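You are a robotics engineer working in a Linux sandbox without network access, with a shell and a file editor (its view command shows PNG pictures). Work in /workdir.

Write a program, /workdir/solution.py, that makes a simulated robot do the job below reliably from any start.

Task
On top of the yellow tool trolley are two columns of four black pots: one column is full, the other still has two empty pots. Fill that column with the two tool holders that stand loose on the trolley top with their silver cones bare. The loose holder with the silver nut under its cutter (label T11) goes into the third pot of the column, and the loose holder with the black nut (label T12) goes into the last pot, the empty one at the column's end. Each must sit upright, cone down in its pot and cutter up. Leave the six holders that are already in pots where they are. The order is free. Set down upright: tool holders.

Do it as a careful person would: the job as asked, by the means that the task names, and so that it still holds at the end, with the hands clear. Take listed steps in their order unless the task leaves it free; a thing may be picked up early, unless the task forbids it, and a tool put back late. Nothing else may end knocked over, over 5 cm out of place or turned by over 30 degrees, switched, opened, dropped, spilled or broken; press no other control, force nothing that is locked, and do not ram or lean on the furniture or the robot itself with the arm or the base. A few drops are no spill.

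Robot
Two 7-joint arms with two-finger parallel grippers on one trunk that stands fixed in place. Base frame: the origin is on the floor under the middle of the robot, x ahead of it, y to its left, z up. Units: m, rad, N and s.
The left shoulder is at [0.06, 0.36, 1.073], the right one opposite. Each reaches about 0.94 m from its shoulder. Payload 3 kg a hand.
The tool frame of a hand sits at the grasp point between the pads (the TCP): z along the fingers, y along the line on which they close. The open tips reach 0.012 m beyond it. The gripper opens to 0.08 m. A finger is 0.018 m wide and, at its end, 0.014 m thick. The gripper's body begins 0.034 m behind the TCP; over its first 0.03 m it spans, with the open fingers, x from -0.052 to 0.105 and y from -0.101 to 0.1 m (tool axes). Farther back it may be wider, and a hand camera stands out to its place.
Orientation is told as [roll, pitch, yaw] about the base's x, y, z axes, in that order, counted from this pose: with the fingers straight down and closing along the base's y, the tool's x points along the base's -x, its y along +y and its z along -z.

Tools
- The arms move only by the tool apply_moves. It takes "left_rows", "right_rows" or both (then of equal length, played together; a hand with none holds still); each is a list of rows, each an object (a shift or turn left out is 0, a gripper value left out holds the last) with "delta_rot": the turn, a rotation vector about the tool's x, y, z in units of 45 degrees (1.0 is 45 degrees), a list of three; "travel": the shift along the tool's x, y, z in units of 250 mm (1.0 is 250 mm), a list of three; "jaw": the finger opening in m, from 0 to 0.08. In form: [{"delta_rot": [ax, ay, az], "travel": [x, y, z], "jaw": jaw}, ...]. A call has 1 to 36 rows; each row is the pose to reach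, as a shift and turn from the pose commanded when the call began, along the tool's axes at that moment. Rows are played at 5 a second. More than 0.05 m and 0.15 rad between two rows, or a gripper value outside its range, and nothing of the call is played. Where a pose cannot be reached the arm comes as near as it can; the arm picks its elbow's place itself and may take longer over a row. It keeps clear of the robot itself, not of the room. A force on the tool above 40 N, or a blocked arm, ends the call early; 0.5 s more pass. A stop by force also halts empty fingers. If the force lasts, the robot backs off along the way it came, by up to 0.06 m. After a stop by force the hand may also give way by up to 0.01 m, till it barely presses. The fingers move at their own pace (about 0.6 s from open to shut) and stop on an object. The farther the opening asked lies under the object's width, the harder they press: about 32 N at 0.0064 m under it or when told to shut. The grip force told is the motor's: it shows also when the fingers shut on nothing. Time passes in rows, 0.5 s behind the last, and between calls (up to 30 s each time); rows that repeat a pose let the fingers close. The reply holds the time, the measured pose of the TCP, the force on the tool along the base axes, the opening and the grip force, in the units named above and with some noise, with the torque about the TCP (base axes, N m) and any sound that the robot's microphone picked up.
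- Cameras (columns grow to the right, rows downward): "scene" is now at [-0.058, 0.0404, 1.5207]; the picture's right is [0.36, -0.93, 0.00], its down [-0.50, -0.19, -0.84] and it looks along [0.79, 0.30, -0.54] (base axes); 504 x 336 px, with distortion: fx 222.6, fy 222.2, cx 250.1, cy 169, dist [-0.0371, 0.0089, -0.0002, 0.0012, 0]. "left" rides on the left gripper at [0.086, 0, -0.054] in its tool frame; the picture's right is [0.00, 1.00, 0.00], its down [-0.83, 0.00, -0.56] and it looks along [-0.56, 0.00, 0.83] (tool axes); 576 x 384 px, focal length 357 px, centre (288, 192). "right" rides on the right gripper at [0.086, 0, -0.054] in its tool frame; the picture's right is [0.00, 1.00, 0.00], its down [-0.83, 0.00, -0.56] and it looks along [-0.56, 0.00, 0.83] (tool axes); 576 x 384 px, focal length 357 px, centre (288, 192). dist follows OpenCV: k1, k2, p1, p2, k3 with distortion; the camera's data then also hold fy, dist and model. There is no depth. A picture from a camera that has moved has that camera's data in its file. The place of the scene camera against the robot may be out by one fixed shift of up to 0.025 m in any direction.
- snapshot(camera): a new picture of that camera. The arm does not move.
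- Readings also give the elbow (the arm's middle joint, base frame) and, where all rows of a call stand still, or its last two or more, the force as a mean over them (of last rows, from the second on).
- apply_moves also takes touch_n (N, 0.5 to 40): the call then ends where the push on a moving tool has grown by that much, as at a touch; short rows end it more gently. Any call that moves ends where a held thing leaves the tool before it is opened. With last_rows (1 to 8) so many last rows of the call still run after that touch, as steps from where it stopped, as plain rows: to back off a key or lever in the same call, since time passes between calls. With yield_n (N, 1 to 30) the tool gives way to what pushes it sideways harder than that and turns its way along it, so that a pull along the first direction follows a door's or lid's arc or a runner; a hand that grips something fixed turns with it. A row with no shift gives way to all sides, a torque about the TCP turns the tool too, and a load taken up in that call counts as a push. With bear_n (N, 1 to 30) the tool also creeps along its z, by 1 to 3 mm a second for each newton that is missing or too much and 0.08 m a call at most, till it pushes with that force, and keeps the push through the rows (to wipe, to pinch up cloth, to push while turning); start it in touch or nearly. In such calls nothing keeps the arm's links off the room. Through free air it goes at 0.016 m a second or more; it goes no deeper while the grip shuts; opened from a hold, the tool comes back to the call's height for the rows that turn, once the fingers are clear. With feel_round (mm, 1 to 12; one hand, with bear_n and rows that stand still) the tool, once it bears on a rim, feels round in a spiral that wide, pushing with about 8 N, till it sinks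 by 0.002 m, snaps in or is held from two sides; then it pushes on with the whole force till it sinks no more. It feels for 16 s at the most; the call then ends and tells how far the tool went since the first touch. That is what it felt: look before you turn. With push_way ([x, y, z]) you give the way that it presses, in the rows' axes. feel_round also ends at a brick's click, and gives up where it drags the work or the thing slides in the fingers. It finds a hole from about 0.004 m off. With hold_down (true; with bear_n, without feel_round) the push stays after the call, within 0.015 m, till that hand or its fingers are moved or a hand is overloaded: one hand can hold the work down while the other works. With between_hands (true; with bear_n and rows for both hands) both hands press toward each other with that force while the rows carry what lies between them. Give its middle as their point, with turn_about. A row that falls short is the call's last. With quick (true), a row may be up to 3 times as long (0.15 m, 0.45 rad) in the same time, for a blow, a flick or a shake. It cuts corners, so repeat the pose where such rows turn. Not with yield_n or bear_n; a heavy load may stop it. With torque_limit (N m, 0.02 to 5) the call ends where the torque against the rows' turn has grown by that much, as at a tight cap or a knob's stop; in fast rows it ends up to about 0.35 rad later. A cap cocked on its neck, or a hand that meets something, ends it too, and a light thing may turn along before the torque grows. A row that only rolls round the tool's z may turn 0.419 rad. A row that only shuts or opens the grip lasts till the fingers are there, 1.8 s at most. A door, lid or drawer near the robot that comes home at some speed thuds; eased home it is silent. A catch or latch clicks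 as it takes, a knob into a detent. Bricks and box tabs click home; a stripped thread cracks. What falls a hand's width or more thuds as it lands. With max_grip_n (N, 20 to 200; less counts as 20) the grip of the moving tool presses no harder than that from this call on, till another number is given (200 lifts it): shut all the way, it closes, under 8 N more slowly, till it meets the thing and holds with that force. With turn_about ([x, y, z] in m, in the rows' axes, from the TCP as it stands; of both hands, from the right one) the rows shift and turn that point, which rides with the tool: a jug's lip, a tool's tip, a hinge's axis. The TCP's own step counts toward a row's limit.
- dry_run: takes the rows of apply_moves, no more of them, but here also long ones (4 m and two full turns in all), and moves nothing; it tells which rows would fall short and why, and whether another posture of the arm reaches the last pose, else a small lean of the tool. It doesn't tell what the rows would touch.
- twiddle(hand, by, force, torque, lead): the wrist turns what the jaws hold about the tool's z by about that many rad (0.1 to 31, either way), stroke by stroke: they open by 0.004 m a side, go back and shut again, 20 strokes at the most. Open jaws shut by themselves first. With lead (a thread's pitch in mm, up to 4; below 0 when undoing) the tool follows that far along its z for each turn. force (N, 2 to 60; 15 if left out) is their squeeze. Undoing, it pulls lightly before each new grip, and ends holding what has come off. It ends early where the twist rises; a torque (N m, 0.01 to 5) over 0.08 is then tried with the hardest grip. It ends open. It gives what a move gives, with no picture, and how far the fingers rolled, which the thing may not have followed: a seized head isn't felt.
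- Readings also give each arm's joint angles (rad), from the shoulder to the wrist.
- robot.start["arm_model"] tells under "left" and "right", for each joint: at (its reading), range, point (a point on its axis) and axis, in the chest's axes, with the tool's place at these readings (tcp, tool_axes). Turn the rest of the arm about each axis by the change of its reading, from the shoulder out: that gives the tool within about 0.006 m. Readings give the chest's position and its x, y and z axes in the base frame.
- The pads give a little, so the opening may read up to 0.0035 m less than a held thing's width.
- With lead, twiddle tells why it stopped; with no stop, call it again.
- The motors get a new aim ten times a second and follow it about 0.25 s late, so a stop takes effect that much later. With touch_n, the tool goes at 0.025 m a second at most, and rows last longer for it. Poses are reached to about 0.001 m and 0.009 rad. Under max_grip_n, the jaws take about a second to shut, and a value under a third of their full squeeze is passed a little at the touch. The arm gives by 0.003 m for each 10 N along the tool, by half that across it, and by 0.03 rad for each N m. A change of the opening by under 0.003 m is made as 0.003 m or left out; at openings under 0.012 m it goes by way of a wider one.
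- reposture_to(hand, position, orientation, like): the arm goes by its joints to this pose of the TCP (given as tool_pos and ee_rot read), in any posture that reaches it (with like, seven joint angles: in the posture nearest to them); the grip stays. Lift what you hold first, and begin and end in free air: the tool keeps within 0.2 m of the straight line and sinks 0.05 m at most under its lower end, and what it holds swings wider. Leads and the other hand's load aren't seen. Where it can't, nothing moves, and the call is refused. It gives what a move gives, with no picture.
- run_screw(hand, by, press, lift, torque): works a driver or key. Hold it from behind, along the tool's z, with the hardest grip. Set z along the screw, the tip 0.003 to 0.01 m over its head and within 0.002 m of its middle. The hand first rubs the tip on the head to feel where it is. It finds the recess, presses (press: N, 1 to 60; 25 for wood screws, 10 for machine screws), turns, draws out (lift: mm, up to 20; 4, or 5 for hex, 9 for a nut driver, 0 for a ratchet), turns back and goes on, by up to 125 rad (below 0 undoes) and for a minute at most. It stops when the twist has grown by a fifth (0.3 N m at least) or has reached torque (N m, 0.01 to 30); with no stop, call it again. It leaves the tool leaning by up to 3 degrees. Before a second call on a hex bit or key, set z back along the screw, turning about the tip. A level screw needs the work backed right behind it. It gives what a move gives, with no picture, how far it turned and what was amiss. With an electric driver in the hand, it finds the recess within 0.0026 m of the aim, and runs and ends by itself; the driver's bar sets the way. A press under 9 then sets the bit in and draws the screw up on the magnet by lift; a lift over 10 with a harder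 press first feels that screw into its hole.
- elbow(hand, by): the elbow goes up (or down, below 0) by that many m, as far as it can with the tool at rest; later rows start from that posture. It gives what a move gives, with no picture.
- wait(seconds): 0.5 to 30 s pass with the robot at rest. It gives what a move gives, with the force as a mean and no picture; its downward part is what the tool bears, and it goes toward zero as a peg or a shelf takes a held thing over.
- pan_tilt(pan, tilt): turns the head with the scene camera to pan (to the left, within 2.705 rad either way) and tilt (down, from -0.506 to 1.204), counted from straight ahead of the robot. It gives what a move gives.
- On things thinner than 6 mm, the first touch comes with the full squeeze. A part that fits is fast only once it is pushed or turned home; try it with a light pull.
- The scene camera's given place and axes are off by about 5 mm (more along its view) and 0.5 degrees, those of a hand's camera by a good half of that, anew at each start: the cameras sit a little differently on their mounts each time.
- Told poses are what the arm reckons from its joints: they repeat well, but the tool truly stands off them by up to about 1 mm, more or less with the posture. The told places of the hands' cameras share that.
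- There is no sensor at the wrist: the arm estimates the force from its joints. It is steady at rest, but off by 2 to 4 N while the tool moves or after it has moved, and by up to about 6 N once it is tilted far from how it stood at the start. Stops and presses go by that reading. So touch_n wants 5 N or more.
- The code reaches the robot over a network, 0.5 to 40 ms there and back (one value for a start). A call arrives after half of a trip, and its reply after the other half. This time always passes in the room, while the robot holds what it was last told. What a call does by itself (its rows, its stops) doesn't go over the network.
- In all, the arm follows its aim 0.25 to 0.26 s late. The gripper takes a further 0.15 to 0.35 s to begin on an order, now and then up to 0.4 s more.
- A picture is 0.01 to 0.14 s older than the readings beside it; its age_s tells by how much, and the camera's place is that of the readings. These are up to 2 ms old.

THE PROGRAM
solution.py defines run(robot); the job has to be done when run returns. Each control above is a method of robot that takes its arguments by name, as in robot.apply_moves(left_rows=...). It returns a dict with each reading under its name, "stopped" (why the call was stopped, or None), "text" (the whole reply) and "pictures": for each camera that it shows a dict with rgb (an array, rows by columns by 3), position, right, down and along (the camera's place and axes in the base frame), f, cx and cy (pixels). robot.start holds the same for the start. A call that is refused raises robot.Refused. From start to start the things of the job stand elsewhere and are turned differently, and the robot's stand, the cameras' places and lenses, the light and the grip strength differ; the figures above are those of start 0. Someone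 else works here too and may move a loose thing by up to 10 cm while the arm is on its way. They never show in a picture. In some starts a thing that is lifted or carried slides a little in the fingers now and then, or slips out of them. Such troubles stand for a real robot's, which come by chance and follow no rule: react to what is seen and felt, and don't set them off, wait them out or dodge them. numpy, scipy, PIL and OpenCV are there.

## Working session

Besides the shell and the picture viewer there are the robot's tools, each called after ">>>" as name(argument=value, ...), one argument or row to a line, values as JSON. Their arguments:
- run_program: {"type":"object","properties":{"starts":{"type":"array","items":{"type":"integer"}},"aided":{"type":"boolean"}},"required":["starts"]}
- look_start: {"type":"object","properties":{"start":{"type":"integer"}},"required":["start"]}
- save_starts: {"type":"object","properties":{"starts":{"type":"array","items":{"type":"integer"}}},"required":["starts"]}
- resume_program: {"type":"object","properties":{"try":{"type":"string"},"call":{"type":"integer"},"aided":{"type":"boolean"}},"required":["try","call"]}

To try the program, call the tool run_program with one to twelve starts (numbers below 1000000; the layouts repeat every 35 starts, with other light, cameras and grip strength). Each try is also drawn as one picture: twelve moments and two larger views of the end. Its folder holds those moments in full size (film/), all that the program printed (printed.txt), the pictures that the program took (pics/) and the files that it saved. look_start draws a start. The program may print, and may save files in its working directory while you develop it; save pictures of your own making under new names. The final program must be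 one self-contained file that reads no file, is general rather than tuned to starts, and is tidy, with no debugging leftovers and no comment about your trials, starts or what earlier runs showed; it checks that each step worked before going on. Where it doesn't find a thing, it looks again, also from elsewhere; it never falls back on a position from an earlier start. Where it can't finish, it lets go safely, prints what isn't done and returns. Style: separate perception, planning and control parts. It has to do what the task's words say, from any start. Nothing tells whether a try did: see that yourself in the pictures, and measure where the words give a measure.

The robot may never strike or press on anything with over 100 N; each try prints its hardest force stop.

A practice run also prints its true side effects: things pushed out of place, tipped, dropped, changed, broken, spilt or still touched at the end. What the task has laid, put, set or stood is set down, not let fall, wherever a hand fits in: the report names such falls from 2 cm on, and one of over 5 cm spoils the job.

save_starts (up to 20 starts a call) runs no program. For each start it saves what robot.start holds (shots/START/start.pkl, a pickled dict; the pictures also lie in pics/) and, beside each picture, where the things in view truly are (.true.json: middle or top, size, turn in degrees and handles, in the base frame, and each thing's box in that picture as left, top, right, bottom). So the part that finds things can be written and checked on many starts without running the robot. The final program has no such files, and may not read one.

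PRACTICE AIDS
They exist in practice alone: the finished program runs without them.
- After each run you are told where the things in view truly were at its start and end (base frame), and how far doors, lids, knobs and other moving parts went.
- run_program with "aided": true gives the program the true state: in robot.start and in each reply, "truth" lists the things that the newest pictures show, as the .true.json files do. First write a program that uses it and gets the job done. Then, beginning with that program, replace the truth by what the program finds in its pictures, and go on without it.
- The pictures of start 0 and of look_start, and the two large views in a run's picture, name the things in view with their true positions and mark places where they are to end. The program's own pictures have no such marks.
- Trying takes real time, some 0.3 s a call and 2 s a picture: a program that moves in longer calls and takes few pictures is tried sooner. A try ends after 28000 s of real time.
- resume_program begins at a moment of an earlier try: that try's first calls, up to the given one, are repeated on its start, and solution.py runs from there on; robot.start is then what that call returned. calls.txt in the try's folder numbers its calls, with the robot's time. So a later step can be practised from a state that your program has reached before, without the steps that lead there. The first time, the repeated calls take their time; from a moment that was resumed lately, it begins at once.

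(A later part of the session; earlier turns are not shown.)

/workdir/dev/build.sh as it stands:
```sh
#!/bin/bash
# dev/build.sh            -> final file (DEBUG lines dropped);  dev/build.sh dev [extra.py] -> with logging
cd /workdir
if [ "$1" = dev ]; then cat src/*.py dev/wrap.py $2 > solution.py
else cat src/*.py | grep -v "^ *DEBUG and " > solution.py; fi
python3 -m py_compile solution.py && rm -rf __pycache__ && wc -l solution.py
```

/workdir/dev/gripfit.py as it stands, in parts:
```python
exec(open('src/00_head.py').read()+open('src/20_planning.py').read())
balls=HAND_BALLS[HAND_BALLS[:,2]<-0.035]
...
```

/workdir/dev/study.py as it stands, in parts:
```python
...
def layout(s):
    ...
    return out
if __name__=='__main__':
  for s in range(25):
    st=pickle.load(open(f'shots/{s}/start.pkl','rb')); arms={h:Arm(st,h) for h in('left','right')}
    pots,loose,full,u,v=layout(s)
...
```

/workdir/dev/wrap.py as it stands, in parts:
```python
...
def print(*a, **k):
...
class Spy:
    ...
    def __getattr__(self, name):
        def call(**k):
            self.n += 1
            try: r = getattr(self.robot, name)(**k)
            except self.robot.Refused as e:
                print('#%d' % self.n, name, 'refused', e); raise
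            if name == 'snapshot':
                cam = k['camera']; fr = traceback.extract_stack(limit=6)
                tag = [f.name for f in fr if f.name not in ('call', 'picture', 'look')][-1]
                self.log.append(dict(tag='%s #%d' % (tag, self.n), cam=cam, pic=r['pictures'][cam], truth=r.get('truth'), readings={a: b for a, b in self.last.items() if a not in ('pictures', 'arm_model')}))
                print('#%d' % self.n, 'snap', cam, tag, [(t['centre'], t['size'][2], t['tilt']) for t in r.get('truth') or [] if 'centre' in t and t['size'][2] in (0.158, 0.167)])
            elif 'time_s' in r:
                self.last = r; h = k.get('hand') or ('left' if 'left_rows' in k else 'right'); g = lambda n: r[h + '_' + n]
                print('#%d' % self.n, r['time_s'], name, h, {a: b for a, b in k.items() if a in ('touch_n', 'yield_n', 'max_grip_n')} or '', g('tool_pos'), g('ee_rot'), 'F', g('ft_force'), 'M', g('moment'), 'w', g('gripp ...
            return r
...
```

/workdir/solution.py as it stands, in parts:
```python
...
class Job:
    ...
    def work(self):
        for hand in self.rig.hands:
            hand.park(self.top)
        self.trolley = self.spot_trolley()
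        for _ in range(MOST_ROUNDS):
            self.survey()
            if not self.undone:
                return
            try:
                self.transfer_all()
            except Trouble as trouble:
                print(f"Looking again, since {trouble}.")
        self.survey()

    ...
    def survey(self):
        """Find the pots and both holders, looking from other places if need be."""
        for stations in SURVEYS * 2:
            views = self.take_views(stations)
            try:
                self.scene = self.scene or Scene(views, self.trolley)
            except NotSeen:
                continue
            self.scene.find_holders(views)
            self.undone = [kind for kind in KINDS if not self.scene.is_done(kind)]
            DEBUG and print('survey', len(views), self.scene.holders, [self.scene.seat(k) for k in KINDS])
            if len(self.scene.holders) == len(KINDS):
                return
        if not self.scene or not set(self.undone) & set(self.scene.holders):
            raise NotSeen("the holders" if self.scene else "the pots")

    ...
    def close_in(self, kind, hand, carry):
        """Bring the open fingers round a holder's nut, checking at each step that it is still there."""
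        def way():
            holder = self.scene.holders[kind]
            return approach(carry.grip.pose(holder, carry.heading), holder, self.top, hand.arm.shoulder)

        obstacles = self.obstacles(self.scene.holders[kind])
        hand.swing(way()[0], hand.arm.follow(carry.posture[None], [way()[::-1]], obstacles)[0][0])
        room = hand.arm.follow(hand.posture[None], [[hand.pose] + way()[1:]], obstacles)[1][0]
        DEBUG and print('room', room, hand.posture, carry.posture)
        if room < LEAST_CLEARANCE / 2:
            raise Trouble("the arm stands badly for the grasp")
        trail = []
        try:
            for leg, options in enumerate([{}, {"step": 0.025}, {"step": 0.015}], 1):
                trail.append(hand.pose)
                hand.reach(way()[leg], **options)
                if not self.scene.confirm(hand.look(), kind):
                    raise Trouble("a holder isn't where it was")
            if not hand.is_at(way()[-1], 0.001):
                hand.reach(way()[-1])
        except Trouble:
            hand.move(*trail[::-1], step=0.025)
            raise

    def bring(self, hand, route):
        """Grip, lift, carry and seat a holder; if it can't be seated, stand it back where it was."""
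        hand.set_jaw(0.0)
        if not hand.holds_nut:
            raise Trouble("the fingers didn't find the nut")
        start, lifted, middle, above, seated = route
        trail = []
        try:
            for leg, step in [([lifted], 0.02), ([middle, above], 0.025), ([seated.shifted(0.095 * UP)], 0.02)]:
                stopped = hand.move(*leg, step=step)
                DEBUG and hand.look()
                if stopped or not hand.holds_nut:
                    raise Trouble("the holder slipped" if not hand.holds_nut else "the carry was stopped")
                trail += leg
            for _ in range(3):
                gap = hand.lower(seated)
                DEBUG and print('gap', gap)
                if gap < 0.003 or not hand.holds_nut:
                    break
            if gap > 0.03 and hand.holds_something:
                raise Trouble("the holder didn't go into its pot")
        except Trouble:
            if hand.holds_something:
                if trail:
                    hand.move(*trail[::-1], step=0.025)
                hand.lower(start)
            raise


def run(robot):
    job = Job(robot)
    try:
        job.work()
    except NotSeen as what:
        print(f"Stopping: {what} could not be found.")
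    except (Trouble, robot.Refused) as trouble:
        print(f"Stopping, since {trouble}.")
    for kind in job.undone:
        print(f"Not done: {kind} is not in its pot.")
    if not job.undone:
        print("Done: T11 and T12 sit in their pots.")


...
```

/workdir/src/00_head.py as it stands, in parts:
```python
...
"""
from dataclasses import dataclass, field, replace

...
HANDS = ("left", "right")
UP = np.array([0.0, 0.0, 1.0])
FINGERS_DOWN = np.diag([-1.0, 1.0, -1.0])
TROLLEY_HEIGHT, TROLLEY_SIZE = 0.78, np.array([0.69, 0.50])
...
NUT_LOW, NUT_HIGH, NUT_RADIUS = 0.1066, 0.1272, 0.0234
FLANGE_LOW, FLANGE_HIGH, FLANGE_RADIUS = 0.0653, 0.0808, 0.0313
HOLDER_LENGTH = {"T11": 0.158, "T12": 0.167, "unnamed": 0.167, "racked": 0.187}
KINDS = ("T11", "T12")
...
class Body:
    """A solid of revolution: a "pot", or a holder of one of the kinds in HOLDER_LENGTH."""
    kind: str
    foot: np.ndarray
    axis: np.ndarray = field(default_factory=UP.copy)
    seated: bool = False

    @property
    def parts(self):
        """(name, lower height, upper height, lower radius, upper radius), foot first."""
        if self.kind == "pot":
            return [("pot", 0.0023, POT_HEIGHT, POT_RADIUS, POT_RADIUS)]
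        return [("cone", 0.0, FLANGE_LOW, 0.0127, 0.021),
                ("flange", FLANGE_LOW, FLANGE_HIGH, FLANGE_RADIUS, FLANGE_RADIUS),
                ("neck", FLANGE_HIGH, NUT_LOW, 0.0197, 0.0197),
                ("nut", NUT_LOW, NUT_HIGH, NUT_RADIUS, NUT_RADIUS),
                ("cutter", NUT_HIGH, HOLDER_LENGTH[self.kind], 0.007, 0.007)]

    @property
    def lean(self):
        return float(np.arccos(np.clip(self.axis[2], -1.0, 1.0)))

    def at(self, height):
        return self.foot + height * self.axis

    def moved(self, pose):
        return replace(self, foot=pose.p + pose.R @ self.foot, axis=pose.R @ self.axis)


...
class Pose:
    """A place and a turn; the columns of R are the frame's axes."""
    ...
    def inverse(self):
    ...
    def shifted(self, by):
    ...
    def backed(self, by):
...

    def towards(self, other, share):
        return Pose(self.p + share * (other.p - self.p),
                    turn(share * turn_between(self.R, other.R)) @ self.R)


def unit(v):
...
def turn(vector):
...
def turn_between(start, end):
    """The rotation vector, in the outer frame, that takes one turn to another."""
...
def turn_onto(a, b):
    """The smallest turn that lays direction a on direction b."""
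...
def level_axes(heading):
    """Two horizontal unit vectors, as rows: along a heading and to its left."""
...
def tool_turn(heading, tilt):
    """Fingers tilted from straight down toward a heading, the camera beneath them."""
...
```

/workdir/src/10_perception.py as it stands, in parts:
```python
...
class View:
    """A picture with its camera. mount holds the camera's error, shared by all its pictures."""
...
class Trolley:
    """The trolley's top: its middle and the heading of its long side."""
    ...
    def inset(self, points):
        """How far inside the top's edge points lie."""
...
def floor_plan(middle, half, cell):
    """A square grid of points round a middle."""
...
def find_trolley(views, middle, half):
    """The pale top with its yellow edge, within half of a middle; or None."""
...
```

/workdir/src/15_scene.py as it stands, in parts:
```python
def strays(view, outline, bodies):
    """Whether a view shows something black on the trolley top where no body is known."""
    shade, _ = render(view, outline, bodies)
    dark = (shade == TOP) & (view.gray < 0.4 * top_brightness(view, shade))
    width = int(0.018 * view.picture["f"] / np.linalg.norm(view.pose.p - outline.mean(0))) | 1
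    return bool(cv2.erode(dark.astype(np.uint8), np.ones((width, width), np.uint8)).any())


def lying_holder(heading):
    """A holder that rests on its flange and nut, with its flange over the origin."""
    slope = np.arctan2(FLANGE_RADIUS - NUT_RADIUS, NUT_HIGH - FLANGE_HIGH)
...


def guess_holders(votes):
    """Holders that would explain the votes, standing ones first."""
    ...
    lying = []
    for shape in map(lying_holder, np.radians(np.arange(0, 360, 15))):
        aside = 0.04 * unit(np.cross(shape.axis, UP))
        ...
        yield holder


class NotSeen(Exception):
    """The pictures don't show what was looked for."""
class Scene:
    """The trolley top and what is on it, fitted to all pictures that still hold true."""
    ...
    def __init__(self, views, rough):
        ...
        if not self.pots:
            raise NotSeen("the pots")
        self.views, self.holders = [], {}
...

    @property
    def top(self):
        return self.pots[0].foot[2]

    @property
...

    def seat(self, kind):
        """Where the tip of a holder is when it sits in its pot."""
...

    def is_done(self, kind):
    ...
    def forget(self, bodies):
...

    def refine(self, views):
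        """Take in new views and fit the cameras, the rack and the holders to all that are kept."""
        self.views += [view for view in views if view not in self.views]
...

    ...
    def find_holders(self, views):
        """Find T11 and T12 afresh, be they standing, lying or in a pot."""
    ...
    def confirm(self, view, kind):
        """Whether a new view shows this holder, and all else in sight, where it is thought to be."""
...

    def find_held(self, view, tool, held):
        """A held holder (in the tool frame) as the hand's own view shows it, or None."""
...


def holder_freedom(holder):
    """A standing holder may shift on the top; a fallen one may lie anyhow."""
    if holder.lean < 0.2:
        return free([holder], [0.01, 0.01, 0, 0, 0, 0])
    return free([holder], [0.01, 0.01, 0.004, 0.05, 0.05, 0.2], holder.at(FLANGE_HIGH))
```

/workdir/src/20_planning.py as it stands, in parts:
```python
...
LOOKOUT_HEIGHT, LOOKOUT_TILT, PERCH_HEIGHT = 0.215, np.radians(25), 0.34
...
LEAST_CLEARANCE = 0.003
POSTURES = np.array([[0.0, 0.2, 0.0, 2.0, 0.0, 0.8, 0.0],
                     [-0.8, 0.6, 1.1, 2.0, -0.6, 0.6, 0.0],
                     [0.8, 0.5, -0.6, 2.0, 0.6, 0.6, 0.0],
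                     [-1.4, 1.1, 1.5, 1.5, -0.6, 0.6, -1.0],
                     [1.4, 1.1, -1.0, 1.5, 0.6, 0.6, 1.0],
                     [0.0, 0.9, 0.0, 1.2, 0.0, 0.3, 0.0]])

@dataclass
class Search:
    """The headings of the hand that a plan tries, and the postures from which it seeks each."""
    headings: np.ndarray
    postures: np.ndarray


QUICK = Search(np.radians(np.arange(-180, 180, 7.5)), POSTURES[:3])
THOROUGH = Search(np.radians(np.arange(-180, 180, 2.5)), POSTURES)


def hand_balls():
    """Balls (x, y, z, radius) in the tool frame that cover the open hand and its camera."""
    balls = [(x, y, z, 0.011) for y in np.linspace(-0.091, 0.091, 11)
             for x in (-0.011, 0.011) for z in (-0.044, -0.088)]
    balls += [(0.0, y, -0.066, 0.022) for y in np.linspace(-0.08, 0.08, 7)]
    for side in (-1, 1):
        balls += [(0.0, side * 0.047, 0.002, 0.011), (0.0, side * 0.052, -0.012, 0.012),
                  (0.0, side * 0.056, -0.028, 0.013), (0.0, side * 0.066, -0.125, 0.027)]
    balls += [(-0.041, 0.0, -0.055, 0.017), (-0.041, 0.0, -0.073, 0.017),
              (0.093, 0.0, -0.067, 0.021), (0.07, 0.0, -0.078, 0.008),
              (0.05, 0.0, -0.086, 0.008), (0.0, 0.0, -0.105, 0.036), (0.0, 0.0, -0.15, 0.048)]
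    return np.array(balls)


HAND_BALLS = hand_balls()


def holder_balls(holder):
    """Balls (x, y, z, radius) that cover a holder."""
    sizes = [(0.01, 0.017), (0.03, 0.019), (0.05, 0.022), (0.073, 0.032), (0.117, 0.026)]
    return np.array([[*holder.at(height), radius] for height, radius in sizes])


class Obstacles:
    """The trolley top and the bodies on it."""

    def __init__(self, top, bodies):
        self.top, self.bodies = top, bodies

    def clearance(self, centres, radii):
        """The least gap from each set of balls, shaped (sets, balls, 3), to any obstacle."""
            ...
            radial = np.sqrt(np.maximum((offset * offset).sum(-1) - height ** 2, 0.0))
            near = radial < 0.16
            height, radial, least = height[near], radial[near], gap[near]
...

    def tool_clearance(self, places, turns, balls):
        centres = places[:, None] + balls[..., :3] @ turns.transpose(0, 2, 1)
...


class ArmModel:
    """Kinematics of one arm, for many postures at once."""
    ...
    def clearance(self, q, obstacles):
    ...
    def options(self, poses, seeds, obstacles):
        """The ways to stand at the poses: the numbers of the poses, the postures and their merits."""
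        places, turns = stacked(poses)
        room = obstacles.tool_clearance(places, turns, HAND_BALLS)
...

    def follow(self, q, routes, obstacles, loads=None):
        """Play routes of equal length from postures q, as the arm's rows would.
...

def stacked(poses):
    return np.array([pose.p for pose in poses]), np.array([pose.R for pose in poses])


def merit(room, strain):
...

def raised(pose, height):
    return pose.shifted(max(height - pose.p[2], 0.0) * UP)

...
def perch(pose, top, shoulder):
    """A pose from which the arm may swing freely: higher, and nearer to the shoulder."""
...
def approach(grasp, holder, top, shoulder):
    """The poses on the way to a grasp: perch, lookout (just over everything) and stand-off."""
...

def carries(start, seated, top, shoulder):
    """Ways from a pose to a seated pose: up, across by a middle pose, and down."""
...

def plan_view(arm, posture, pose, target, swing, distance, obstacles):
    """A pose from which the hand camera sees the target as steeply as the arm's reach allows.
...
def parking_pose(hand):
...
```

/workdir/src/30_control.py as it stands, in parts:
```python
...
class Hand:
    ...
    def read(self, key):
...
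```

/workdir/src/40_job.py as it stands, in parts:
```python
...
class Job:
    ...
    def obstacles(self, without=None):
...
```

```bash
cd /workdir; cp -r src /tmp/src_v1; python3 - <<'EOF'
import re
p='src/20_planning.py'; s=open(p).read()
a=s.index('@dataclass\nclass Grip:'); b=s.index('def raised(')
s=s[:a]+'''@dataclass
class Grip:
    """How the hand takes a holder: by its nut or, at its balance point, by its flange."""
    tilt: float             # between the fingers and the holder's axis
    height: float           # of the grasp point above the cone's tip
    drawback: float = 0.0   # in metres of clearance; a shallow grip has more
    flipped: bool = False   # whether the camera is on the cutter's side

    @property
    def by_flange(self):
        return self.height < FLANGE_HIGH

    @property
    def width(self):
        return 2 * (FLANGE_RADIUS if self.by_flange else NUT_RADIUS)

    def pose(self, holder, heading):
        R = turn_onto(UP, holder.axis) @ tool_turn(heading, self.tilt) @ turn(np.pi * self.flipped * UP)
        return Pose(holder.at(self.height), R).backed(0.005 * self.by_flange)


def grips_for(holder):
    """A steep hand must keep its palm above the cutter; a flat one lets the cutter pass."""
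    if holder.has_fallen:
        return [Grip(np.radians(tilt), 0.074, 0.0, flipped)
                for flipped, tilts in [(True, (63, 75, 90, 105)), (False, (75, 90, 105, 118))] for tilt in tilts]
    shapes = [(50, 0.118, 0.0), (57, 0.118, 0.001), (65, 0.118, 0.003)]
    if holder.kind == "T11":
        shapes += [(43, 0.121, 0.002), (35, 0.125, 0.006), (25, 0.127, 0.008), (10, 0.128, 0.010)]
    return [Grip(np.radians(tilt), height, drawback) for tilt, height, drawback in shapes]


def set_poses(held, goal, headings):
    """Tool poses, one for each turn about its axis, that make a held holder (in the tool frame) the goal."""
    upright = turn_onto(FINGERS_DOWN @ held.axis, UP) @ FINGERS_DOWN
    turns = [turn_onto(UP, goal.axis) @ turn(heading * UP) @ upright for heading in headings]
    return [Pose(goal.foot - R @ held.foot, R) for R in turns]


def free_spots(trolley, bodies, shoulder, count=3):
    """A few places on the top that are clear of its edge and of all bodies, and in easy reach."""
    plan = floor_plan(trolley.middle, 0.42, 0.015).reshape(-1, 3)
    room = Obstacles(-1.0, bodies).clearance(plan[:, None] + 0.06 * UP, 0.0)
    reach = np.linalg.norm((plan - shoulder)[:, :2], axis=1)
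    worth = np.minimum(room, 0.11) + np.minimum(trolley.inset(plan), 0.1) - 0.2 * np.abs(reach - 0.65)
    worth[(room < 0.06) | (trolley.inset(plan) < 0.06)] = -np.inf
    spots = []
    while len(spots) < count and np.isfinite(worth.max()):
        spots.append(plan[np.argmax(worth)])
        worth[np.linalg.norm(plan - spots[-1], axis=1) < 0.13] = -np.inf
    return spots


def laid_at(holder, spot, heading):
    """A fallen holder as it would lie with its flange over a spot and its cutter toward a heading."""
    return lying_holder(heading, np.pi / 2).moved(Pose(spot, np.eye(3)))


'''+s[b:]
a=s.index('def carries('); b=s.index('def plan_view(')
s=s[:a]+'''def carries(start, end, goal, top, shoulder):
    """Ways from one pose to another: up, across by a middle pose, and down."""
    routes = []
    for height, pull in [(0.0, 0.0)] * (not goal.seated) + [(0.22, 0.0), (0.24, 0.06), (0.335, 0.0), (0.335, 0.06)]:
        height = max(top + height, start.p[2] + 0.04, end.p[2] + 0.04)
        lifted, above = raised(start, height), raised(end, height)
        middle = lifted.towards(above, 0.5)
        middle = middle.shifted(pull * unit((shoulder - middle.p) * [1, 1, 0]))
        routes.append([start, lifted, middle, above, end])
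    return routes


@dataclass
class Carry:
    """A way to take a holder from a grasp to a goal."""
    score: float
    posture: np.ndarray     # at the grasp
    grip: Grip
    heading: float
    held: Body              # the holder in the tool frame
    goal: Body
    route: list


def best_carry(arm, carries, obstacles):
    """The carry that scores best once it is played through, or None."""
    if not carries:
        return None
    load = np.array([holder_balls(carry.held) for carry in carries])
    q0 = np.array([carry.posture for carry in carries])
    q1, room, strain = arm.follow(q0, [carry.route for carry in carries], obstacles, {1: load, 2: load})
    for k, carry in enumerate(carries):
        length = np.linalg.norm(np.diff(stacked(carry.route)[0], axis=0), axis=1).sum()
        carry.score = (min(carry.score, merit(room[k], strain[k])) - carry.grip.drawback - 0.004 * length
                       - 0.0007 * np.linalg.norm(q1[k] - q0[k]) - 0.0005 * np.linalg.norm(q0[k] - POSTURES[0]))
    return max((carries[k] for k in np.flatnonzero(room > LEAST_CLEARANCE)), key=score_of, default=None)


def score_of(plan):
    return plan.score if plan else -1.0


def plan_transfer(arm, holder, goals, obstacles, search, shunned=(), count=14):
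    """The best way for one arm to take a holder to one of the goals, or None.

    Grasps that are turned much like one of the shunned poses are left out.
    """
    found = []
    for grip in grips_for(holder):
        headings = [heading for heading in search.headings if not any(
            np.linalg.norm(turn_between(pose.R, grip.pose(holder, heading).R)) < 0.3 for pose in shunned)]
        grasps = [grip.pose(holder, heading) for heading in headings]
        picks, pick_postures, pick_merits = arm.options(grasps, search.postures, obstacles)
        if not len(picks):
            continue
        held = holder.moved(grasps[0].inverse())
        ends = [(goal, pose) for goal in goals for pose in set_poses(held, goal, search.headings)]
        places, place_postures, place_merits = arm.options([pose for _, pose in ends], search.postures, obstacles)
        if not len(places):
            continue
        ways_out = [approach(grasps[k], holder, obstacles.top, arm.shoulder)[::-1] for k in picks]
        _, room, strain = arm.follow(pick_postures, ways_out, obstacles)
        pick_merits = np.where(room > LEAST_CLEARANCE, np.minimum(merit(room, strain), pick_merits), -1.0)
        travel = np.linalg.norm(pick_postures[:, None] - place_postures, axis=2)
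        promise = np.minimum(pick_merits[:, None], place_merits) - 0.002 * travel
        for _ in range(count):
            i, j = np.unravel_index(np.argmax(promise), promise.shape)
            if promise[i, j] < -0.5:
                break
            goal, end = ends[places[j]]
            found += [Carry(pick_merits[i], pick_postures[i], grip, headings[picks[i]], held, goal, route)
                      for route in carries(grasps[picks[i]], end, goal, obstacles.top, arm.shoulder)]
            promise[i] -= 0.001
            promise[:, j] -= 0.001
            promise[i, j] = -1.0
    return best_carry(arm, found, obstacles)


def replan(arm, carry, posture, pose, obstacles):
    """The best way to a carry's goal from where the arm stands, or None."""
    ends = set_poses(carry.held, carry.goal, THOROUGH.headings[::2])
    places = np.unique(arm.options(ends, posture + np.zeros((1, 7)), obstacles)[0])
    return best_carry(arm, [replace(carry, score=1.0, posture=posture, route=route) for k in places
                            for route in carries(pose, ends[k], carry.goal, obstacles.top, arm.shoulder)], obstacles)


'''+s[b:]
s=s.replace('''THOROUGH = Search(np.radians(np.arange(-180, 180, 2.5)), POSTURES)
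''','''THOROUGH = Search(np.radians(np.arange(-180, 180, 2.5)), POSTURES)
ROLLED = Search(QUICK.headings, np.vstack([POSTURES[:3] + [0, 0, 0, 0, 0, 0, roll] for roll in (0.8, -1.0, -2.8)]))
''')
s=s.replace("(0.073, 0.032), (0.117, 0.026)]","(0.073, 0.032), (0.117, 0.026), (0.152, 0.016)]")
s=s.replace("near = radial < 0.16","near = radial < 0.12 + max(part[3] for part in body.parts)")
s=s.replace('''        """The ways to stand at the poses: the numbers of the poses, the postures and their merits."""
''','''        """The ways to stand at the poses: the numbers of the poses, the postures and their merits."""
''')
s+='''

def parked_arm(hand):
    """Two bodies that cover a parked arm."""
    side = 1.0 if hand == "left" else -1.0
    return [Body("arm", np.array([0.04, side * 0.35, 1.0])),
            Body("arm", np.array([0.0, side * 0.33, 1.35]), unit(np.array([0.38, side * 0.17, 0.0])))]
'''
open(p,'w').write(s)

p='src/00_head.py'; s=open(p).read()
s=s.replace('''    """A solid of revolution: a "pot", or a holder of one of the kinds in HOLDER_LENGTH."""''','''    """A solid of revolution: a "pot", a piece of an "arm", or a holder of a kind in HOLDER_LENGTH."""''')
s=s.replace('''        return [("cone", 0.0,''','''        if self.kind == "arm":
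            return [("arm", 0.0, 0.5, 0.14, 0.14)]
        return [("cone", 0.0,''')
s=s.replace('''    @property
    def lean(self):
        return float(np.arccos(np.clip(self.axis[2], -1.0, 1.0)))
''','''    @property
    def has_fallen(self):
        return self.axis[2] < 0.98
''')
open(p,'w').write(s)

p='src/15_scene.py'; s=open(p).read()
a=s.index('def lying_holder('); b=s.index('def guess_holders(')
s=s[:a]+'''def lying_holder(heading, lean):
    """A holder that rests on its flange over the origin, with its cutter toward a heading."""
    axis = np.sin(lean) * level_axes(heading)[0] + np.cos(lean) * UP
    rim = FLANGE_HIGH if axis[2] < 0 else FLANGE_LOW
    return Body("unnamed", FLANGE_RADIUS * np.sin(lean) * UP - rim * axis, axis)


'''+s[b:]
s=s.replace("for shape in map(lying_holder, np.radians(np.arange(0, 360, 15))):","for shape in [lying_holder(heading, np.radians(95)) for heading in np.radians(np.arange(0, 360, 15))]:")
s=s.replace("if holder.lean < 0.2:","if not holder.has_fallen:").replace("0.004, 0.05, 0.05, 0.2]","0.004, 0.1, 0.1, 0.2]")
open(p,'w').write(s)
EOF
cat > dev/cover.py <<'EOF'
import sys,pickle,time,glob; sys.path.insert(0,'dev')
from study import layout,Z
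DEBUG=False
exec(''.join(open(f).read() for f in sorted(glob.glob('src/[012]*.py'))))
def world(s):
    st=pickle.load(open(f'shots/{s}/start.pkl','rb')); arms={h:ArmModel(st,h) for h in HANDS}
    pots,loose,full,u,v=layout(s)
    B=lambda k,p,dz=0:Body(k,np.array([*p,Z+dz]))
    fixed=[B('pot',p) for p in pots+full]+[B('racked',p,.005) for p in full]
    return arms,pots,loose,fixed,B,Trolley(np.array([*pots[0],Z]),np.arctan2(u[1],u[0]))
def fallen(s,k,rng,tr,others,loose):
    while True:
        psi=rng.uniform(-np.pi,np.pi); a,l=level_axes(psi)
        f=np.array([*loose[k],Z])+a*rng.uniform(0.02,0.09)+l*rng.normal(0,0.05)
        h=lying_holder(psi,np.radians([90,99.7][k])).moved(Pose(f,np.eye(3))); h=replace(h,foot=h.foot+f-h.at(.073)*[1,1,0]-[0,0,Z],kind=KINDS[k])
        b=holder_balls(h)
        if tr.inset(h.at(.073))>0.02 and Obstacles(-1,others).clearance(b[None,:,:3],b[:,3])[0]>-0.003: return h
if __name__=='__main__':
  for s in map(int,sys.argv[1:]):
    arms,pots,loose,fixed,B,tr=world(s); rng=np.random.default_rng(s)
    for k,kind in enumerate(KINDS):
        others=fixed+([B('T12',loose[1])] if k==0 else [B('T11',pots[0],.005)])
        h=fallen(s,k,rng,tr,others,loose); t0=time.process_time()
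        line=f'{s:2d} {kind} flange {h.at(.073)[:2].round(2)} psi {np.degrees(np.arctan2(h.axis[1],h.axis[0])):4.0f} gap {1000*Obstacles(-1,others).clearance(h.at(.073)[None,None],.031)[0]:3.0f}'
        for name in HANDS:
            arm=arms[name]; ob=Obstacles(Z,others+parked_arm([x for x in HANDS if x!=name][0]))
            spots=free_spots(tr,others,arm.shoulder)
            t=plan_transfer(arm,h,[Body(kind,p) for p in spots],ob,ROLLED)
            line+=f' | {name[0]} d{np.linalg.norm((h.at(.073)-arm.shoulder)[:2]):.2f} '+('-' if t is None else f'STAND {t.score*1e3:.0f} t{np.degrees(t.grip.tilt):.0f}{"f"*t.grip.flipped}')
            if t is None:
                t=plan_transfer(arm,h,[laid_at(h,p,tr.heading+np.pi/2*i) for p in spots[:2] for i in range(4)],ob,ROLLED)
                line+=' -' if t is None else f' LAY {t.score*1e3:.0f} t{np.degrees(t.grip.tilt):.0f}{"f"*t.grip.flipped}'
        print(line,f'({time.process_time()-t0:.0f}s)',flush=True)
EOF
export OMP_NUM_THREADS=1; (timeout 560 python3 dev/cover.py 0 1 2 3 4 5 6 7 8 9 10 11 > /tmp/c1.txt 2>&1 &  timeout 560 python3 dev/cover.py 12 13 14 15 16 17 18 19 20 21 22 23 24 > /tmp/c2.txt 2>&1; wait); cat /tmp/c1.txt /tmp/c2.txt
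```

```text
 0 T11 flange [0.98 0.25] psi   38 gap  79 | l d0.92 - - | r d1.10 - - (1s)
 0 T12 flange [0.67 0.04] psi  157 gap  69 | l d0.69 STAND 10 t90f | r d0.73 STAND 10 t90f (3s)
 1 T11 flange [ 0.85 -0.34] psi    4 gap   5 | l d1.06 - - | r d0.79 - - (0s)
 1 T12 flange [ 0.49 -0.39] psi  162 gap 1780 | l d0.87 STAND 12 t75f | r d0.43 STAND 13 t90f (3s)
 2 T11 flange [0.8  0.22] psi  -86 gap  83 | l d0.75 - LAY 19 t75 | r d0.93 - - (3s)
 2 T12 flange [0.61 0.01] psi -147 gap 1780 | l d0.65 STAND 18 t75f | r d0.66 STAND 19 t75f (3s)
 3 T11 flange [0.8  0.25] psi -149 gap  70 | l d0.75 STAND 12 t75f | r d0.96 - - (2s)
 3 T12 flange [0.67 0.06] psi   30 gap 1780 | l d0.68 STAND 13 t90f | r d0.74 - LAY 21 t105 (3s)
 4 T11 flange [0.87 0.11] psi  160 gap  65 | l d0.85 STAND -0 t75f | r d0.94 - - (1s)
 4 T12 flange [0.65 0.02] psi -151 gap  55 | l d0.68 STAND 19 t75f | r d0.70 STAND 20 t75f (3s)
 5 T11 flange [0.83 0.18] psi  -77 gap  26 | l d0.79 STAND 2 t90f | r d0.94 - - (1s)
 5 T12 flange [ 0.77 -0.02] psi  -33 gap 1780 | l d0.80 - LAY 19 t105 | r d0.78 STAND 6 t90f (2s)
 6 T11 flange [0.81 0.18] psi   14 gap 1779 | l d0.77 - LAY 20 t90 | r d0.93 - - (3s)
 6 T12 flange [0.66 0.11] psi  -45 gap  85 | l d0.66 STAND 12 t90f | r d0.76 STAND 13 t90f (2s)
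 7 T11 flange [ 0.7  -0.42] psi  -99 gap  81 | l d1.00 - - | r d0.64 STAND 19 t63f (2s)
 7 T12 flange [ 0.49 -0.33] psi  -12 gap  53 | l d0.82 - LAY 19 t105 | r d0.43 STAND 4 t63f (3s)
 8 T11 flange [ 0.95 -0.14] psi  -22 gap 1779 | l d1.02 - - | r d0.92 - - (1s)
 8 T12 flange [ 0.74 -0.06] psi   -8 gap  28 | l d0.80 - LAY 3 t118 | r d0.74 - LAY 4 t105 (3s)
 9 T11 flange [0.99 0.21] psi  -23 gap  75 | l d0.94 - - | r d1.09 - - (1s)
 9 T12 flange [ 0.58 -0.  ] psi -178 gap 1780 | l d0.64 STAND 19 t75f | r d0.63 STAND 19 t75f (3s)
10 T11 flange [0.8  0.25] psi  164 gap  63 | l d0.75 STAND 9 t90f | r d0.96 - - (1s)
10 T12 flange [0.58 0.06] psi -126 gap  84 | l d0.60 STAND 19 t75f | r d0.67 STAND 20 t75f (3s)
11 T11 flange [0.85 0.22] psi -134 gap 1779 | l d0.80 STAND 9 t75f | r d0.97 - - (2s)
11 T12 flange [0.69 0.09] psi -170 gap 1780 | l d0.69 STAND 19 t75f | r d0.77 STAND 19 t75f (3s)
12 T11 flange [0.83 0.11] psi -115 gap  71 | l d0.81 - LAY 12 t90f | r d0.90 - - (3s)
12 T12 flange [0.7  0.06] psi   61 gap  35 | l d0.71 STAND 10 t90f | r d0.77 - LAY 20 t118 (3s)
13 T11 flange [ 0.82 -0.  ] psi  -86 gap 1779 | l d0.85 - LAY 14 t118 | r d0.84 STAND 12 t75f (3s)
13 T12 flange [0.66 0.25] psi   41 gap 1780 | l d0.61 STAND 13 t90f | r d0.86 - LAY 17 t118 (2s)
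14 T11 flange [0.96 0.19] psi  119 gap 1779 | l d0.91 - - | r d1.05 - - (1s)
14 T12 flange [0.61 0.04] psi  130 gap  80 | l d0.63 STAND 13 t75f | r d0.67 STAND 13 t90f (3s)
15 T11 flange [0.78 0.18] psi -164 gap 1779 | l d0.75 STAND 18 t75f | r d0.90 - - (2s)
15 T12 flange [0.74 0.04] psi   20 gap 1780 | l d0.75 STAND 4 t90f | r d0.78 - LAY 19 t118 (2s)
16 T11 flange [0.96 0.1 ] psi  -55 gap 1779 | l d0.94 - - | r d1.01 - - (1s)
16 T12 flange [0.65 0.06] psi  135 gap  35 | l d0.66 STAND 10 t90f | r d0.72 STAND 9 t90f (3s)
17 T11 flange [0.91 0.17] psi  124 gap 1779 | l d0.87 - - | r d1.00 - - (0s)
17 T12 flange [ 0.73 -0.06] psi  -47 gap 1780 | l d0.79 - LAY 19 t118 | r d0.73 STAND 12 t90f (3s)
18 T11 flange [0.89 0.31] psi   52 gap  49 | l d0.84 - - | r d1.07 - - (1s)
18 T12 flange [0.69 0.07] psi  147 gap 1780 | l d0.69 STAND 18 t75f | r d0.76 STAND 18 t75f (3s)
19 T11 flange [0.91 0.3 ] psi  -29 gap 1779 | l d0.85 - LAY 9 t105 | r d1.08 - - (2s)
19 T12 flange [0.51 0.19] psi -158 gap  87 | l d0.48 STAND 15 t75f | r d0.71 STAND 20 t75f (3s)
20 T11 flange [ 0.76 -0.  ] psi  -79 gap 1779 | l d0.79 STAND 1 t90f | r d0.79 STAND 18 t75f (2s)
20 T12 flange [0.52 0.32] psi -144 gap 1780 | l d0.46 STAND 16 t75f | r d0.82 STAND 19 t75f (3s)
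21 T11 flange [0.89 0.32] psi  101 gap  71 | l d0.83 - LAY 6 t90 | r d1.08 - - (2s)
21 T12 flange [0.5  0.04] psi -148 gap 1780 | l d0.54 STAND 15 t75f | r d0.59 STAND 17 t75f (3s)
22 T11 flange [ 1.01 -0.15] psi   55 gap 1779 | l d1.08 - - | r d0.97 - - (1s)
22 T12 flange [0.61 0.01] psi  127 gap 1780 | l d0.65 STAND 20 t75f | r d0.66 STAND 19 t75f (3s)
23 T11 flange [0.82 0.21] psi -107 gap  77 | l d0.78 STAND 17 t63f | r d0.95 - - (2s)
23 T12 flange [0.62 0.04] psi  -11 gap 1780 | l d0.65 STAND 10 t90f | r d0.69 STAND 12 t90f (2s)
24 T11 flange [0.8  0.21] psi  -61 gap 1779 | l d0.75 STAND 7 t90f | r d0.93 - - (1s)
24 T12 flange [0.63 0.15] psi    2 gap  22 | l d0.61 - LAY 6 t75 | r d0.77 - LAY 4 t90 (4s)
```

```bash
cd /workdir; python3 - <<'EOF'
p='src/20_planning.py'; s=open(p).read()
a=s.index('def replan('); b=s.index('def plan_view(')
s=s[:a]+'''def replan(arm, carry, posture, pose, obstacles):
    """The best way, much like a planned carry, from where the arm stands to its goal; or None."""
    ends = [end for end in set_poses(carry.held, carry.goal, THOROUGH.headings) if end.angle_to(carry.route[-1]) < 0.3]
    return best_carry(arm, [replace(carry, score=1.0, posture=posture, route=route) for end in ends
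                            for route in carries(pose, end, carry.goal, obstacles.top, arm.shoulder)], obstacles)


'''+s[b:]
s=s.replace('''ROLLED = Search(QUICK.headings, np.vstack([POSTURES[:3] + [0, 0, 0, 0, 0, 0, roll] for roll in (0.8, -1.0, -2.8)]))
''','')
s=s.replace('''    found = []
    for grip in grips_for(holder):
        headings = [heading for heading in search.headings if not any(
            np.linalg.norm(turn_between(pose.R, grip.pose(holder, heading).R)) < 0.3 for pose in shunned)]
''','''    found = []
    rolls = (0.8, -1.0, -2.8) if holder.has_fallen else (0.0,)
    seeds = np.vstack([search.postures + roll * np.eye(7)[6] for roll in rolls])
    for grip in grips_for(holder):
        headings = [heading for heading in search.headings
                    if all(pose.angle_to(grip.pose(holder, heading)) > 0.3 for pose in shunned)]
''')
s=s.replace("arm.options(grasps, search.postures, obstacles)","arm.options(grasps, seeds, obstacles)").replace("for _, pose in ends], search.postures, obstacles)","for _, pose in ends], seeds, obstacles)")
a=s.index('def laid_at('); b=s.index('def raised(')
s=s[:a]+'''def goals_for(holder, seat, spots, trolley, detour):
    """Where a holder is to go next: a standing one to its seat, a fallen one on its foot.

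    On a detour it only goes, as it is, to a handier place.
    """
    if not holder.has_fallen and not detour:
        return [Body(holder.kind, seat, seated=True)]
    if holder.has_fallen and detour:
        shapes = [lying_holder(trolley.heading + k * np.pi / 2, np.pi / 2) for k in range(4)]
        return [Body(holder.kind, spot + shape.foot, shape.axis) for spot in spots[:2] for shape in shapes]
    return [Body(holder.kind, spot) for spot in spots]


'''+s[b:]
s=s.replace('''def stacked(poses):
    return np.array([pose.p for pose in poses]), np.array([pose.R for pose in poses])''','''def stacked(poses):
    return np.reshape([pose.p for pose in poses], (-1, 3)), np.reshape([pose.R for pose in poses], (-1, 3, 3))''')
s=s.replace('''    def tool_clearance(self, places, turns, balls):''','''    def touch(self, holder):
        balls = holder_balls(holder)
        return Obstacles(-1.0, self.bodies).clearance(balls[None, :, :3], balls[:, 3])[0] < 0.0

    def tool_clearance(self, places, turns, balls):''')
open(p,'w').write(s)

p='src/00_head.py'; s=open(p).read()
s=s.replace('''    def towards(self, other, share):''','''    def angle_to(self, other):
        return np.arccos(np.clip(((self.R * other.R).sum() - 1) / 2, -1.0, 1.0))

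    def towards(self, other, share):''')
open(p,'w').write(s.rstrip()+'\n')

p='src/15_scene.py'; s=open(p).read()
a=s.index('    def find_held('); b=s.index('def holder_freedom(')
s=s[:a].rstrip()+'\n\n\n'+s[b:]
s=s.replace('''    def refine(self, views):''','''    def note(self, holder):
        """Take a holder to be where it was just put."""
        self.forget([self.holders[holder.kind]])
        self.holders[holder.kind] = holder

    def refine(self, views):''')
open(p,'w').write(s)
EOF
cat > src/30_control.py <<'EOF'


# ======================================================================================
# Control
# ======================================================================================

OPEN = 0.08
PARKED_POSTURE = np.array([-0.41, -0.66, 0.0, 2.3, 0.0, 1.5, -0.41])


class Trouble(Exception):
    """A step didn't work."""


class Rig:
    """The robot with its latest readings."""

    def __init__(self, robot):
        self.robot, self.readings = robot, robot.start
        self.hands = [Hand(self, name) for name in HANDS]

    def ask(self, control, **arguments):
        try:
            return getattr(self.robot, control)(**arguments)
        except self.robot.Refused as refusal:
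            raise Trouble(f"{control} was refused ({refusal})") from refusal

    def act(self, control, **arguments):
        """Run a control that moves the robot. Gives the reason for a stop, if any."""
        self.readings = self.ask(control, **arguments)
        return self.readings["stopped"]

    def picture(self, camera):
        return self.ask("snapshot", camera=camera)["pictures"][camera]

    def look(self, pan, tilt):
        self.act("pan_tilt", pan=pan, tilt=tilt)
        return View(self.picture("scene"), np.zeros(6))


class Hand:
    """One arm with its gripper and camera."""
    MOST_ROWS = 36

    def __init__(self, rig, name):
        self.rig, self.name = rig, name
        self.arm = ArmModel(rig.robot.start, name)
        self.mount = np.zeros(6)

    def read(self, key):
        return np.array(self.rig.readings[f"{self.name}_{key}"])

    @property
    def pose(self):
        return Pose(self.read("tool_pos"), Rotation.from_euler("xyz", self.read("ee_rot")).as_matrix() @ FINGERS_DOWN)

    @property
    def posture(self):
        return self.read("joint angles")

    @property
    def holds_something(self):
        return self.read("grip_force") > 10.0 and self.read("gripper_width") > 0.004

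    def holds(self, width):
        return self.holds_something and abs(self.read("gripper_width") - width) < 0.004

    def is_at(self, pose, within):
        return np.linalg.norm(self.pose.p - pose.p) < within and self.pose.angle_to(pose) < 6 * within

    def look(self):
        return View(self.rig.picture(self.name), self.mount, float(self.read("gripper_width")))

    def rows(self, poses):
        here = self.pose
        return {f"{self.name}_rows": [{"travel": ((pose.p - here.p) @ here.R / 0.25).tolist(),
                                       "delta_rot": (turn_between(here.R, pose.R) @ here.R / (np.pi / 4)).tolist()}
                                      for pose in poses]}

    def can_follow(self, route):
        return "fall short" not in self.rig.ask("dry_run", **self.rows(route))["text"]

    def move(self, *route, step=0.04, **options):
        """Go straight from pose to pose and settle at the last. Gives the reason for a stop, if any."""
        poses = [self.pose]
        for goal in route:
            last = poses[-1]
            span = max(np.linalg.norm(goal.p - last.p), last.angle_to(goal) / 3)
            poses += [last.towards(goal, share) for share in np.linspace(0.0, 1.0, int(span / step) + 2)[1:]]
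        poses.append(poses[-1])
        for first in range(1, len(poses), self.MOST_ROWS):
            stopped = self.rig.act("apply_moves", **self.rows(poses[first:first + self.MOST_ROWS]), **options)
            if stopped:
                return stopped
        return None

    def reach(self, *route, **options):
        """Like move, but the last pose has to be reached."""
        stopped = self.move(*route, **options)
        if stopped or not self.is_at(route[-1], 0.008):
            raise Trouble(f"the {self.name} hand didn't get where it should ({stopped or 'out of reach'})")

    def swing(self, pose, posture):
        """Go through free air to a pose, in about this posture if there is a way to it."""
        orientation = Rotation.from_matrix(pose.R @ FINGERS_DOWN).as_euler("xyz")
        try:
            stopped = self.rig.act("reposture_to", hand=self.name, position=pose.p.tolist(),
                                   orientation=orientation.tolist(), like=posture.tolist())
        except Trouble:
            stopped = self.move(pose)
        if stopped:
            raise Trouble(f"the {self.name} arm was stopped ({stopped})")

    def set_jaw(self, opening):
        self.rig.act("apply_moves", **{f"{self.name}_rows": [{"jaw": opening}, {}, {}]})

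    def set_down(self, pose):
        """Lower what is held to a pose, or till it bears on something. Gives the height left over the pose."""
        for _ in range(3):
            self.move(pose.shifted(-0.005 * UP), step=0.005, touch_n=8.0)
            gap = self.pose.p[2] - pose.p[2]
            DEBUG and print('gap', gap)
            if gap < 0.003 or not self.holds_something:
                break
        return gap

    def park(self, top):
        """Rise over everything and go out of the way."""
        parked = parking_pose(self.name)
        if not self.is_at(parked, 0.02):
            if self.pose.p[2] < top + PERCH_HEIGHT - 0.01:
                self.move(raised(self.pose, top + 0.26), perch(self.pose, top, self.arm.shoulder))
            self.swing(parked, PARKED_POSTURE)
EOF
cat > src/40_job.py <<'EOF'


# ======================================================================================
# The job
# ======================================================================================

MOST_ROUNDS = 16
GOOD_SCORE = 0.01           # a plan that scores this is taken without further search
# Where the hands look from: (swing of the view, distance, offset of its target along the top).
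SURVEYS = [[(-0.6, 0.5, 0.0), (0.6, 0.5, 0.0)],
           [(-1.0, 0.55, 0.12), (1.0, 0.55, -0.12)],
           [(-0.3, 0.45, -0.17), (0.3, 0.45, 0.17)]]


class Slipped(Trouble):
    """A holder has left the grip."""


class NoWay(Exception):
    """No way was found to move any holder that still has to be moved."""


class Job:
    """Look, move what is not yet in its pot, and look again, till both holders are seen in their pots."""

    def __init__(self, robot):
        self.rig = Rig(robot)
        self.trolley = self.scene = None
        self.undone = list(KINDS)
        self.failed_grasps = defaultdict(list)

    @property
    def top(self):
        return self.scene.top if self.scene else TROLLEY_HEIGHT

    def obstacles(self, hand, without=None):
        other_arm = parked_arm(HANDS[1 - HANDS.index(hand.name)])
        if not self.scene:
            return Obstacles(TROLLEY_HEIGHT + HOLDER_LENGTH["racked"], other_arm)
        return Obstacles(self.top, [body for body in self.scene.bodies if body is not without] + other_arm)

    def work(self):
        for hand in self.rig.hands:
            hand.park(self.top)
        self.trolley = self.spot_trolley()
        self.survey()
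        dead_ends = 0
        for _ in range(MOST_ROUNDS):
            if not self.undone:
                return
            try:
                self.transfer_all()
            except Trouble as trouble:
                print(f"Looking again, since {trouble}.")
            except NoWay:
                dead_ends += 1
                if dead_ends == len(SURVEYS):
                    raise
                self.failed_grasps.clear()
            self.survey(dead_ends)

    def spot_trolley(self):
        for pan, tilt in [(0.0, 0.75), (0.4, 0.65), (-0.4, 0.65), (0.0, 0.5)]:
            trolley = find_trolley([self.rig.look(pan, tilt)], np.array([0.8, 0.0, TROLLEY_HEIGHT]), 0.9)
            if trolley:
                return trolley
        raise NotSeen("the trolley")

    def take_views(self, stations):
        trolley = self.scene.trolley if self.scene else self.trolley
        views = []
        for hand in self.rig.hands:
            for swing, distance, offset in stations:
                target = trolley.middle + 0.05 * UP + offset * level_axes(trolley.heading)[0]
                pose = plan_view(hand.arm, hand.posture, hand.pose, target, swing, distance, self.obstacles(hand))
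                if pose and not hand.move(pose):
                    views.append(hand.look())
            hand.park(self.top)
        return views

    def survey(self, first=0):
        """Find the pots and both holders, looking from other places if need be."""
        for stations in (SURVEYS * 2)[first:]:
            views = self.take_views(stations)
            try:
                self.scene = self.scene or Scene(views, self.trolley)
            except NotSeen:
                continue
            self.scene.find_holders(views)
            self.undone = [kind for kind in KINDS if not self.scene.is_done(kind)]
            DEBUG and print('survey', len(views), self.scene.holders, [self.scene.seat(k) for k in KINDS])
            if len(self.scene.holders) == len(KINDS):
                return
        if not self.scene or not set(self.undone) & set(self.scene.holders):
            raise NotSeen("the holders" if self.scene else "the pots")

    def transfer_all(self):
        """Move holders till none is left, or till one has been put down outside the pots."""
        while todo := [kind for kind in sorted(self.scene.holders) if not self.scene.is_done(kind)]:
            hand, carry = self.choose(todo)
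            try:
                self.transfer(hand, carry)
            except Trouble as trouble:
                if not isinstance(trouble, Slipped):
                    self.failed_grasps[carry.goal.kind, hand].append(carry.route[0])
                raise
            finally:
                hand.park(self.top)
            if not carry.goal.seated:
                return

    def choose(self, todo):
        """The hand and the carry that come next. T11 is preferred, as its pot is the harder to get at."""
        for detour in (False, True):
            plans = []
            for search in (QUICK, THOROUGH):
                for kind in todo:
                    plans += [(hand, carry) for hand in self.rig.hands if (carry := self.plan(kind, hand, detour, search))]
                    plans.sort(key=lambda plan: (plan[1].goal.kind, -plan[1].score))
                    if plans and plans[0][1].score > GOOD_SCORE:
                        return plans[0]
                    if plans:
                        break
            if plans:
                return plans[0]
        raise NoWay

    def plan(self, kind, hand, detour, search):
        holder, trolley = self.scene.holders[kind], self.scene.trolley
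        obstacles = self.obstacles(hand, holder)
        others = Obstacles(self.top, [other for other in self.scene.holders.values() if other is not holder])
        spots = free_spots(trolley, obstacles.bodies, hand.arm.shoulder)
        goals = [goal for goal in goals_for(holder, self.scene.seat(kind), spots, trolley, detour) if not others.touch(goal)]
        return plan_transfer(hand.arm, holder, goals, obstacles, search, self.failed_grasps[kind, hand])

    def transfer(self, hand, carry):
        DEBUG and print('transfer', hand.name, carry.score, carry.grip, carry.heading, carry.goal)
        kind = carry.goal.kind
        self.close_in(hand, carry)
        try:
            holder = self.scene.holders[kind]
            held = holder.moved(hand.pose.inverse())
            held = replace(held, foot=held.foot * [1, 0, 1], axis=unit(held.axis * [1, 0, 1]))
            goal = replace(carry.goal, foot=self.scene.seat(kind)) if carry.goal.seated else carry.goal
            final = replan(hand.arm, replace(carry, held=held, goal=goal), hand.posture, hand.pose, self.obstacles(hand, holder))
            if not final:
                raise Trouble("the arm stands badly for the carry")
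            self.bring(hand, final)
            self.scene.note(goal)
        finally:
            hand.set_jaw(OPEN)
            clear = hand.pose.backed(0.02 * carry.grip.by_flange)
            hand.move(clear, raised(clear, self.top + 0.26), step=0.02)

    def close_in(self, hand, carry):
        """Bring the open fingers round a holder, checking at each step that it is still there."""
        holder = self.scene.holders[carry.goal.kind]
        obstacles = self.obstacles(hand, holder)

        def way():
            return approach(carry.grip.pose(holder, carry.heading), holder, self.top, hand.arm.shoulder)

        hand.swing(way()[0], hand.arm.follow(carry.posture[None], [way()[::-1]], obstacles)[0][0])
        room = hand.arm.follow(hand.posture[None], [[hand.pose] + way()[1:]], obstacles)[1][0]
        DEBUG and print('room', room, hand.posture, carry.posture)
        if room < LEAST_CLEARANCE / 2 or not hand.can_follow(way()[1:] + carry.route[1:]):
            raise Trouble("the arm stands badly for the grasp")
        trail = []
        try:
            for leg, step in enumerate([0.04, 0.025, 0.015], 1):
                trail.append(hand.pose)
                hand.reach(way()[leg], step=step)
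                if not self.scene.confirm(hand.look(), holder.kind):
                    raise Trouble("a holder isn't where it was")
            if not hand.is_at(way()[-1], 0.001):
                hand.reach(way()[-1])
        except Trouble:
            hand.move(*trail[::-1], step=0.025)
            raise

    def bring(self, hand, carry):
        """Grip, lift, carry and set down a holder; if that fails, put it back where it was."""
        hand.set_jaw(0.0)
        if not hand.holds(carry.grip.width):
            raise Trouble("the fingers didn't find the holder")
        start, lifted, middle, above, end = carry.route
        over = end.shifted(min(0.09 if carry.goal.seated else 0.025, above.p[2] - end.p[2]) * UP)
        trail = []
        try:
            for leg, step in [([lifted], 0.02), ([middle, above, over], 0.025)]:
                stopped = hand.move(*leg, step=step)
                DEBUG and hand.look()
                if not hand.holds(carry.grip.width):
                    raise Slipped("the holder slipped")
                if stopped or not hand.is_at(leg[-1], 0.008):
                    raise Trouble("the carry fell short")
                trail += leg
            if hand.set_down(end) > 0.03 and hand.holds_something:
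                raise Trouble("the holder didn't go all the way down")
        except Trouble:
            if hand.holds_something:
                sag = 0.0 if hand.holds(carry.grip.width) else 0.05
                if trail:
                    hand.move(*[pose.shifted(sag * UP) for pose in [hand.pose] + trail[::-1]], step=0.025)
                hand.set_down(start)
            raise


def run(robot):
    job = Job(robot)
    try:
        job.work()
    except NotSeen as what:
        print(f"Stopping: {what} could not be found.")
    except NoWay:
        print("Stopping: there is no safe way to take hold of what is left.")
    except Trouble as trouble:
        print(f"Stopping, since {trouble}.")
    for kind in job.undone:
        print(f"Not done: {kind} is not in its pot.")
    if not job.undone:
        print("Done: T11 and T12 sit in their pots.")
EOF
sed -i 's/^from dataclasses import/from collections import defaultdict\nfrom dataclasses import/' src/00_head.py
sed -i "s/('call', 'picture', 'look')/('call', 'picture', 'look', 'ask')/; s/limit=6/limit=7/" dev/wrap.py
sed -i "s/            elif 'time_s' in r:/            elif name == 'dry_run': print('#%d' % self.n, 'dry', r['text'])\n            elif 'time_s' in r:/" dev/wrap.py
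cat > dev/drop.py <<'EOF'

# development only: let go of a holder once, to practise the recovery
import random
DROPPED = set()
plain_bring = Job.bring
def bring(self, hand, carry):
    kind = carry.goal.kind
    if kind in DROPPED or kind not in DROP_KINDS: return plain_bring(self, hand, carry)
    DROPPED.add(kind)
    rng = np.random.default_rng(int(abs(carry.route[0].p[0]) * 1e6))
    hand.set_jaw(0.0)
    start, lifted, middle, above, end = carry.route
    if rng.random() < 0.7:
        pose = start.shifted(rng.uniform(0.03, 0.06) * UP)
        pose = Pose(pose.p, turn(np.radians(rng.uniform(12, 16)) * level_axes(rng.uniform(0, 6.28))[0]) @ pose.R)
        hand.move(start.shifted(0.03 * UP), pose, step=0.02)
        print('drop at lift')
    else:
        hand.move(lifted, lifted.towards(above, rng.uniform(0.3, 0.85)), step=0.02)
        print('drop on the way')
    hand.rig.act('apply_moves', **{hand.name + '_rows': [dict(hand.rows([hand.pose.shifted(0.02 * max(k - 1, 0) * UP)])[hand.name + '_rows'][0], jaw=0.08) for k in range(7)]})
    raise Slipped('the holder was dropped for practice')
Job.bring = bring
DROP_KINDS = KINDS
EOF
dev/build.sh dev dev/drop.py
```

```text
1527 solution.py
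```

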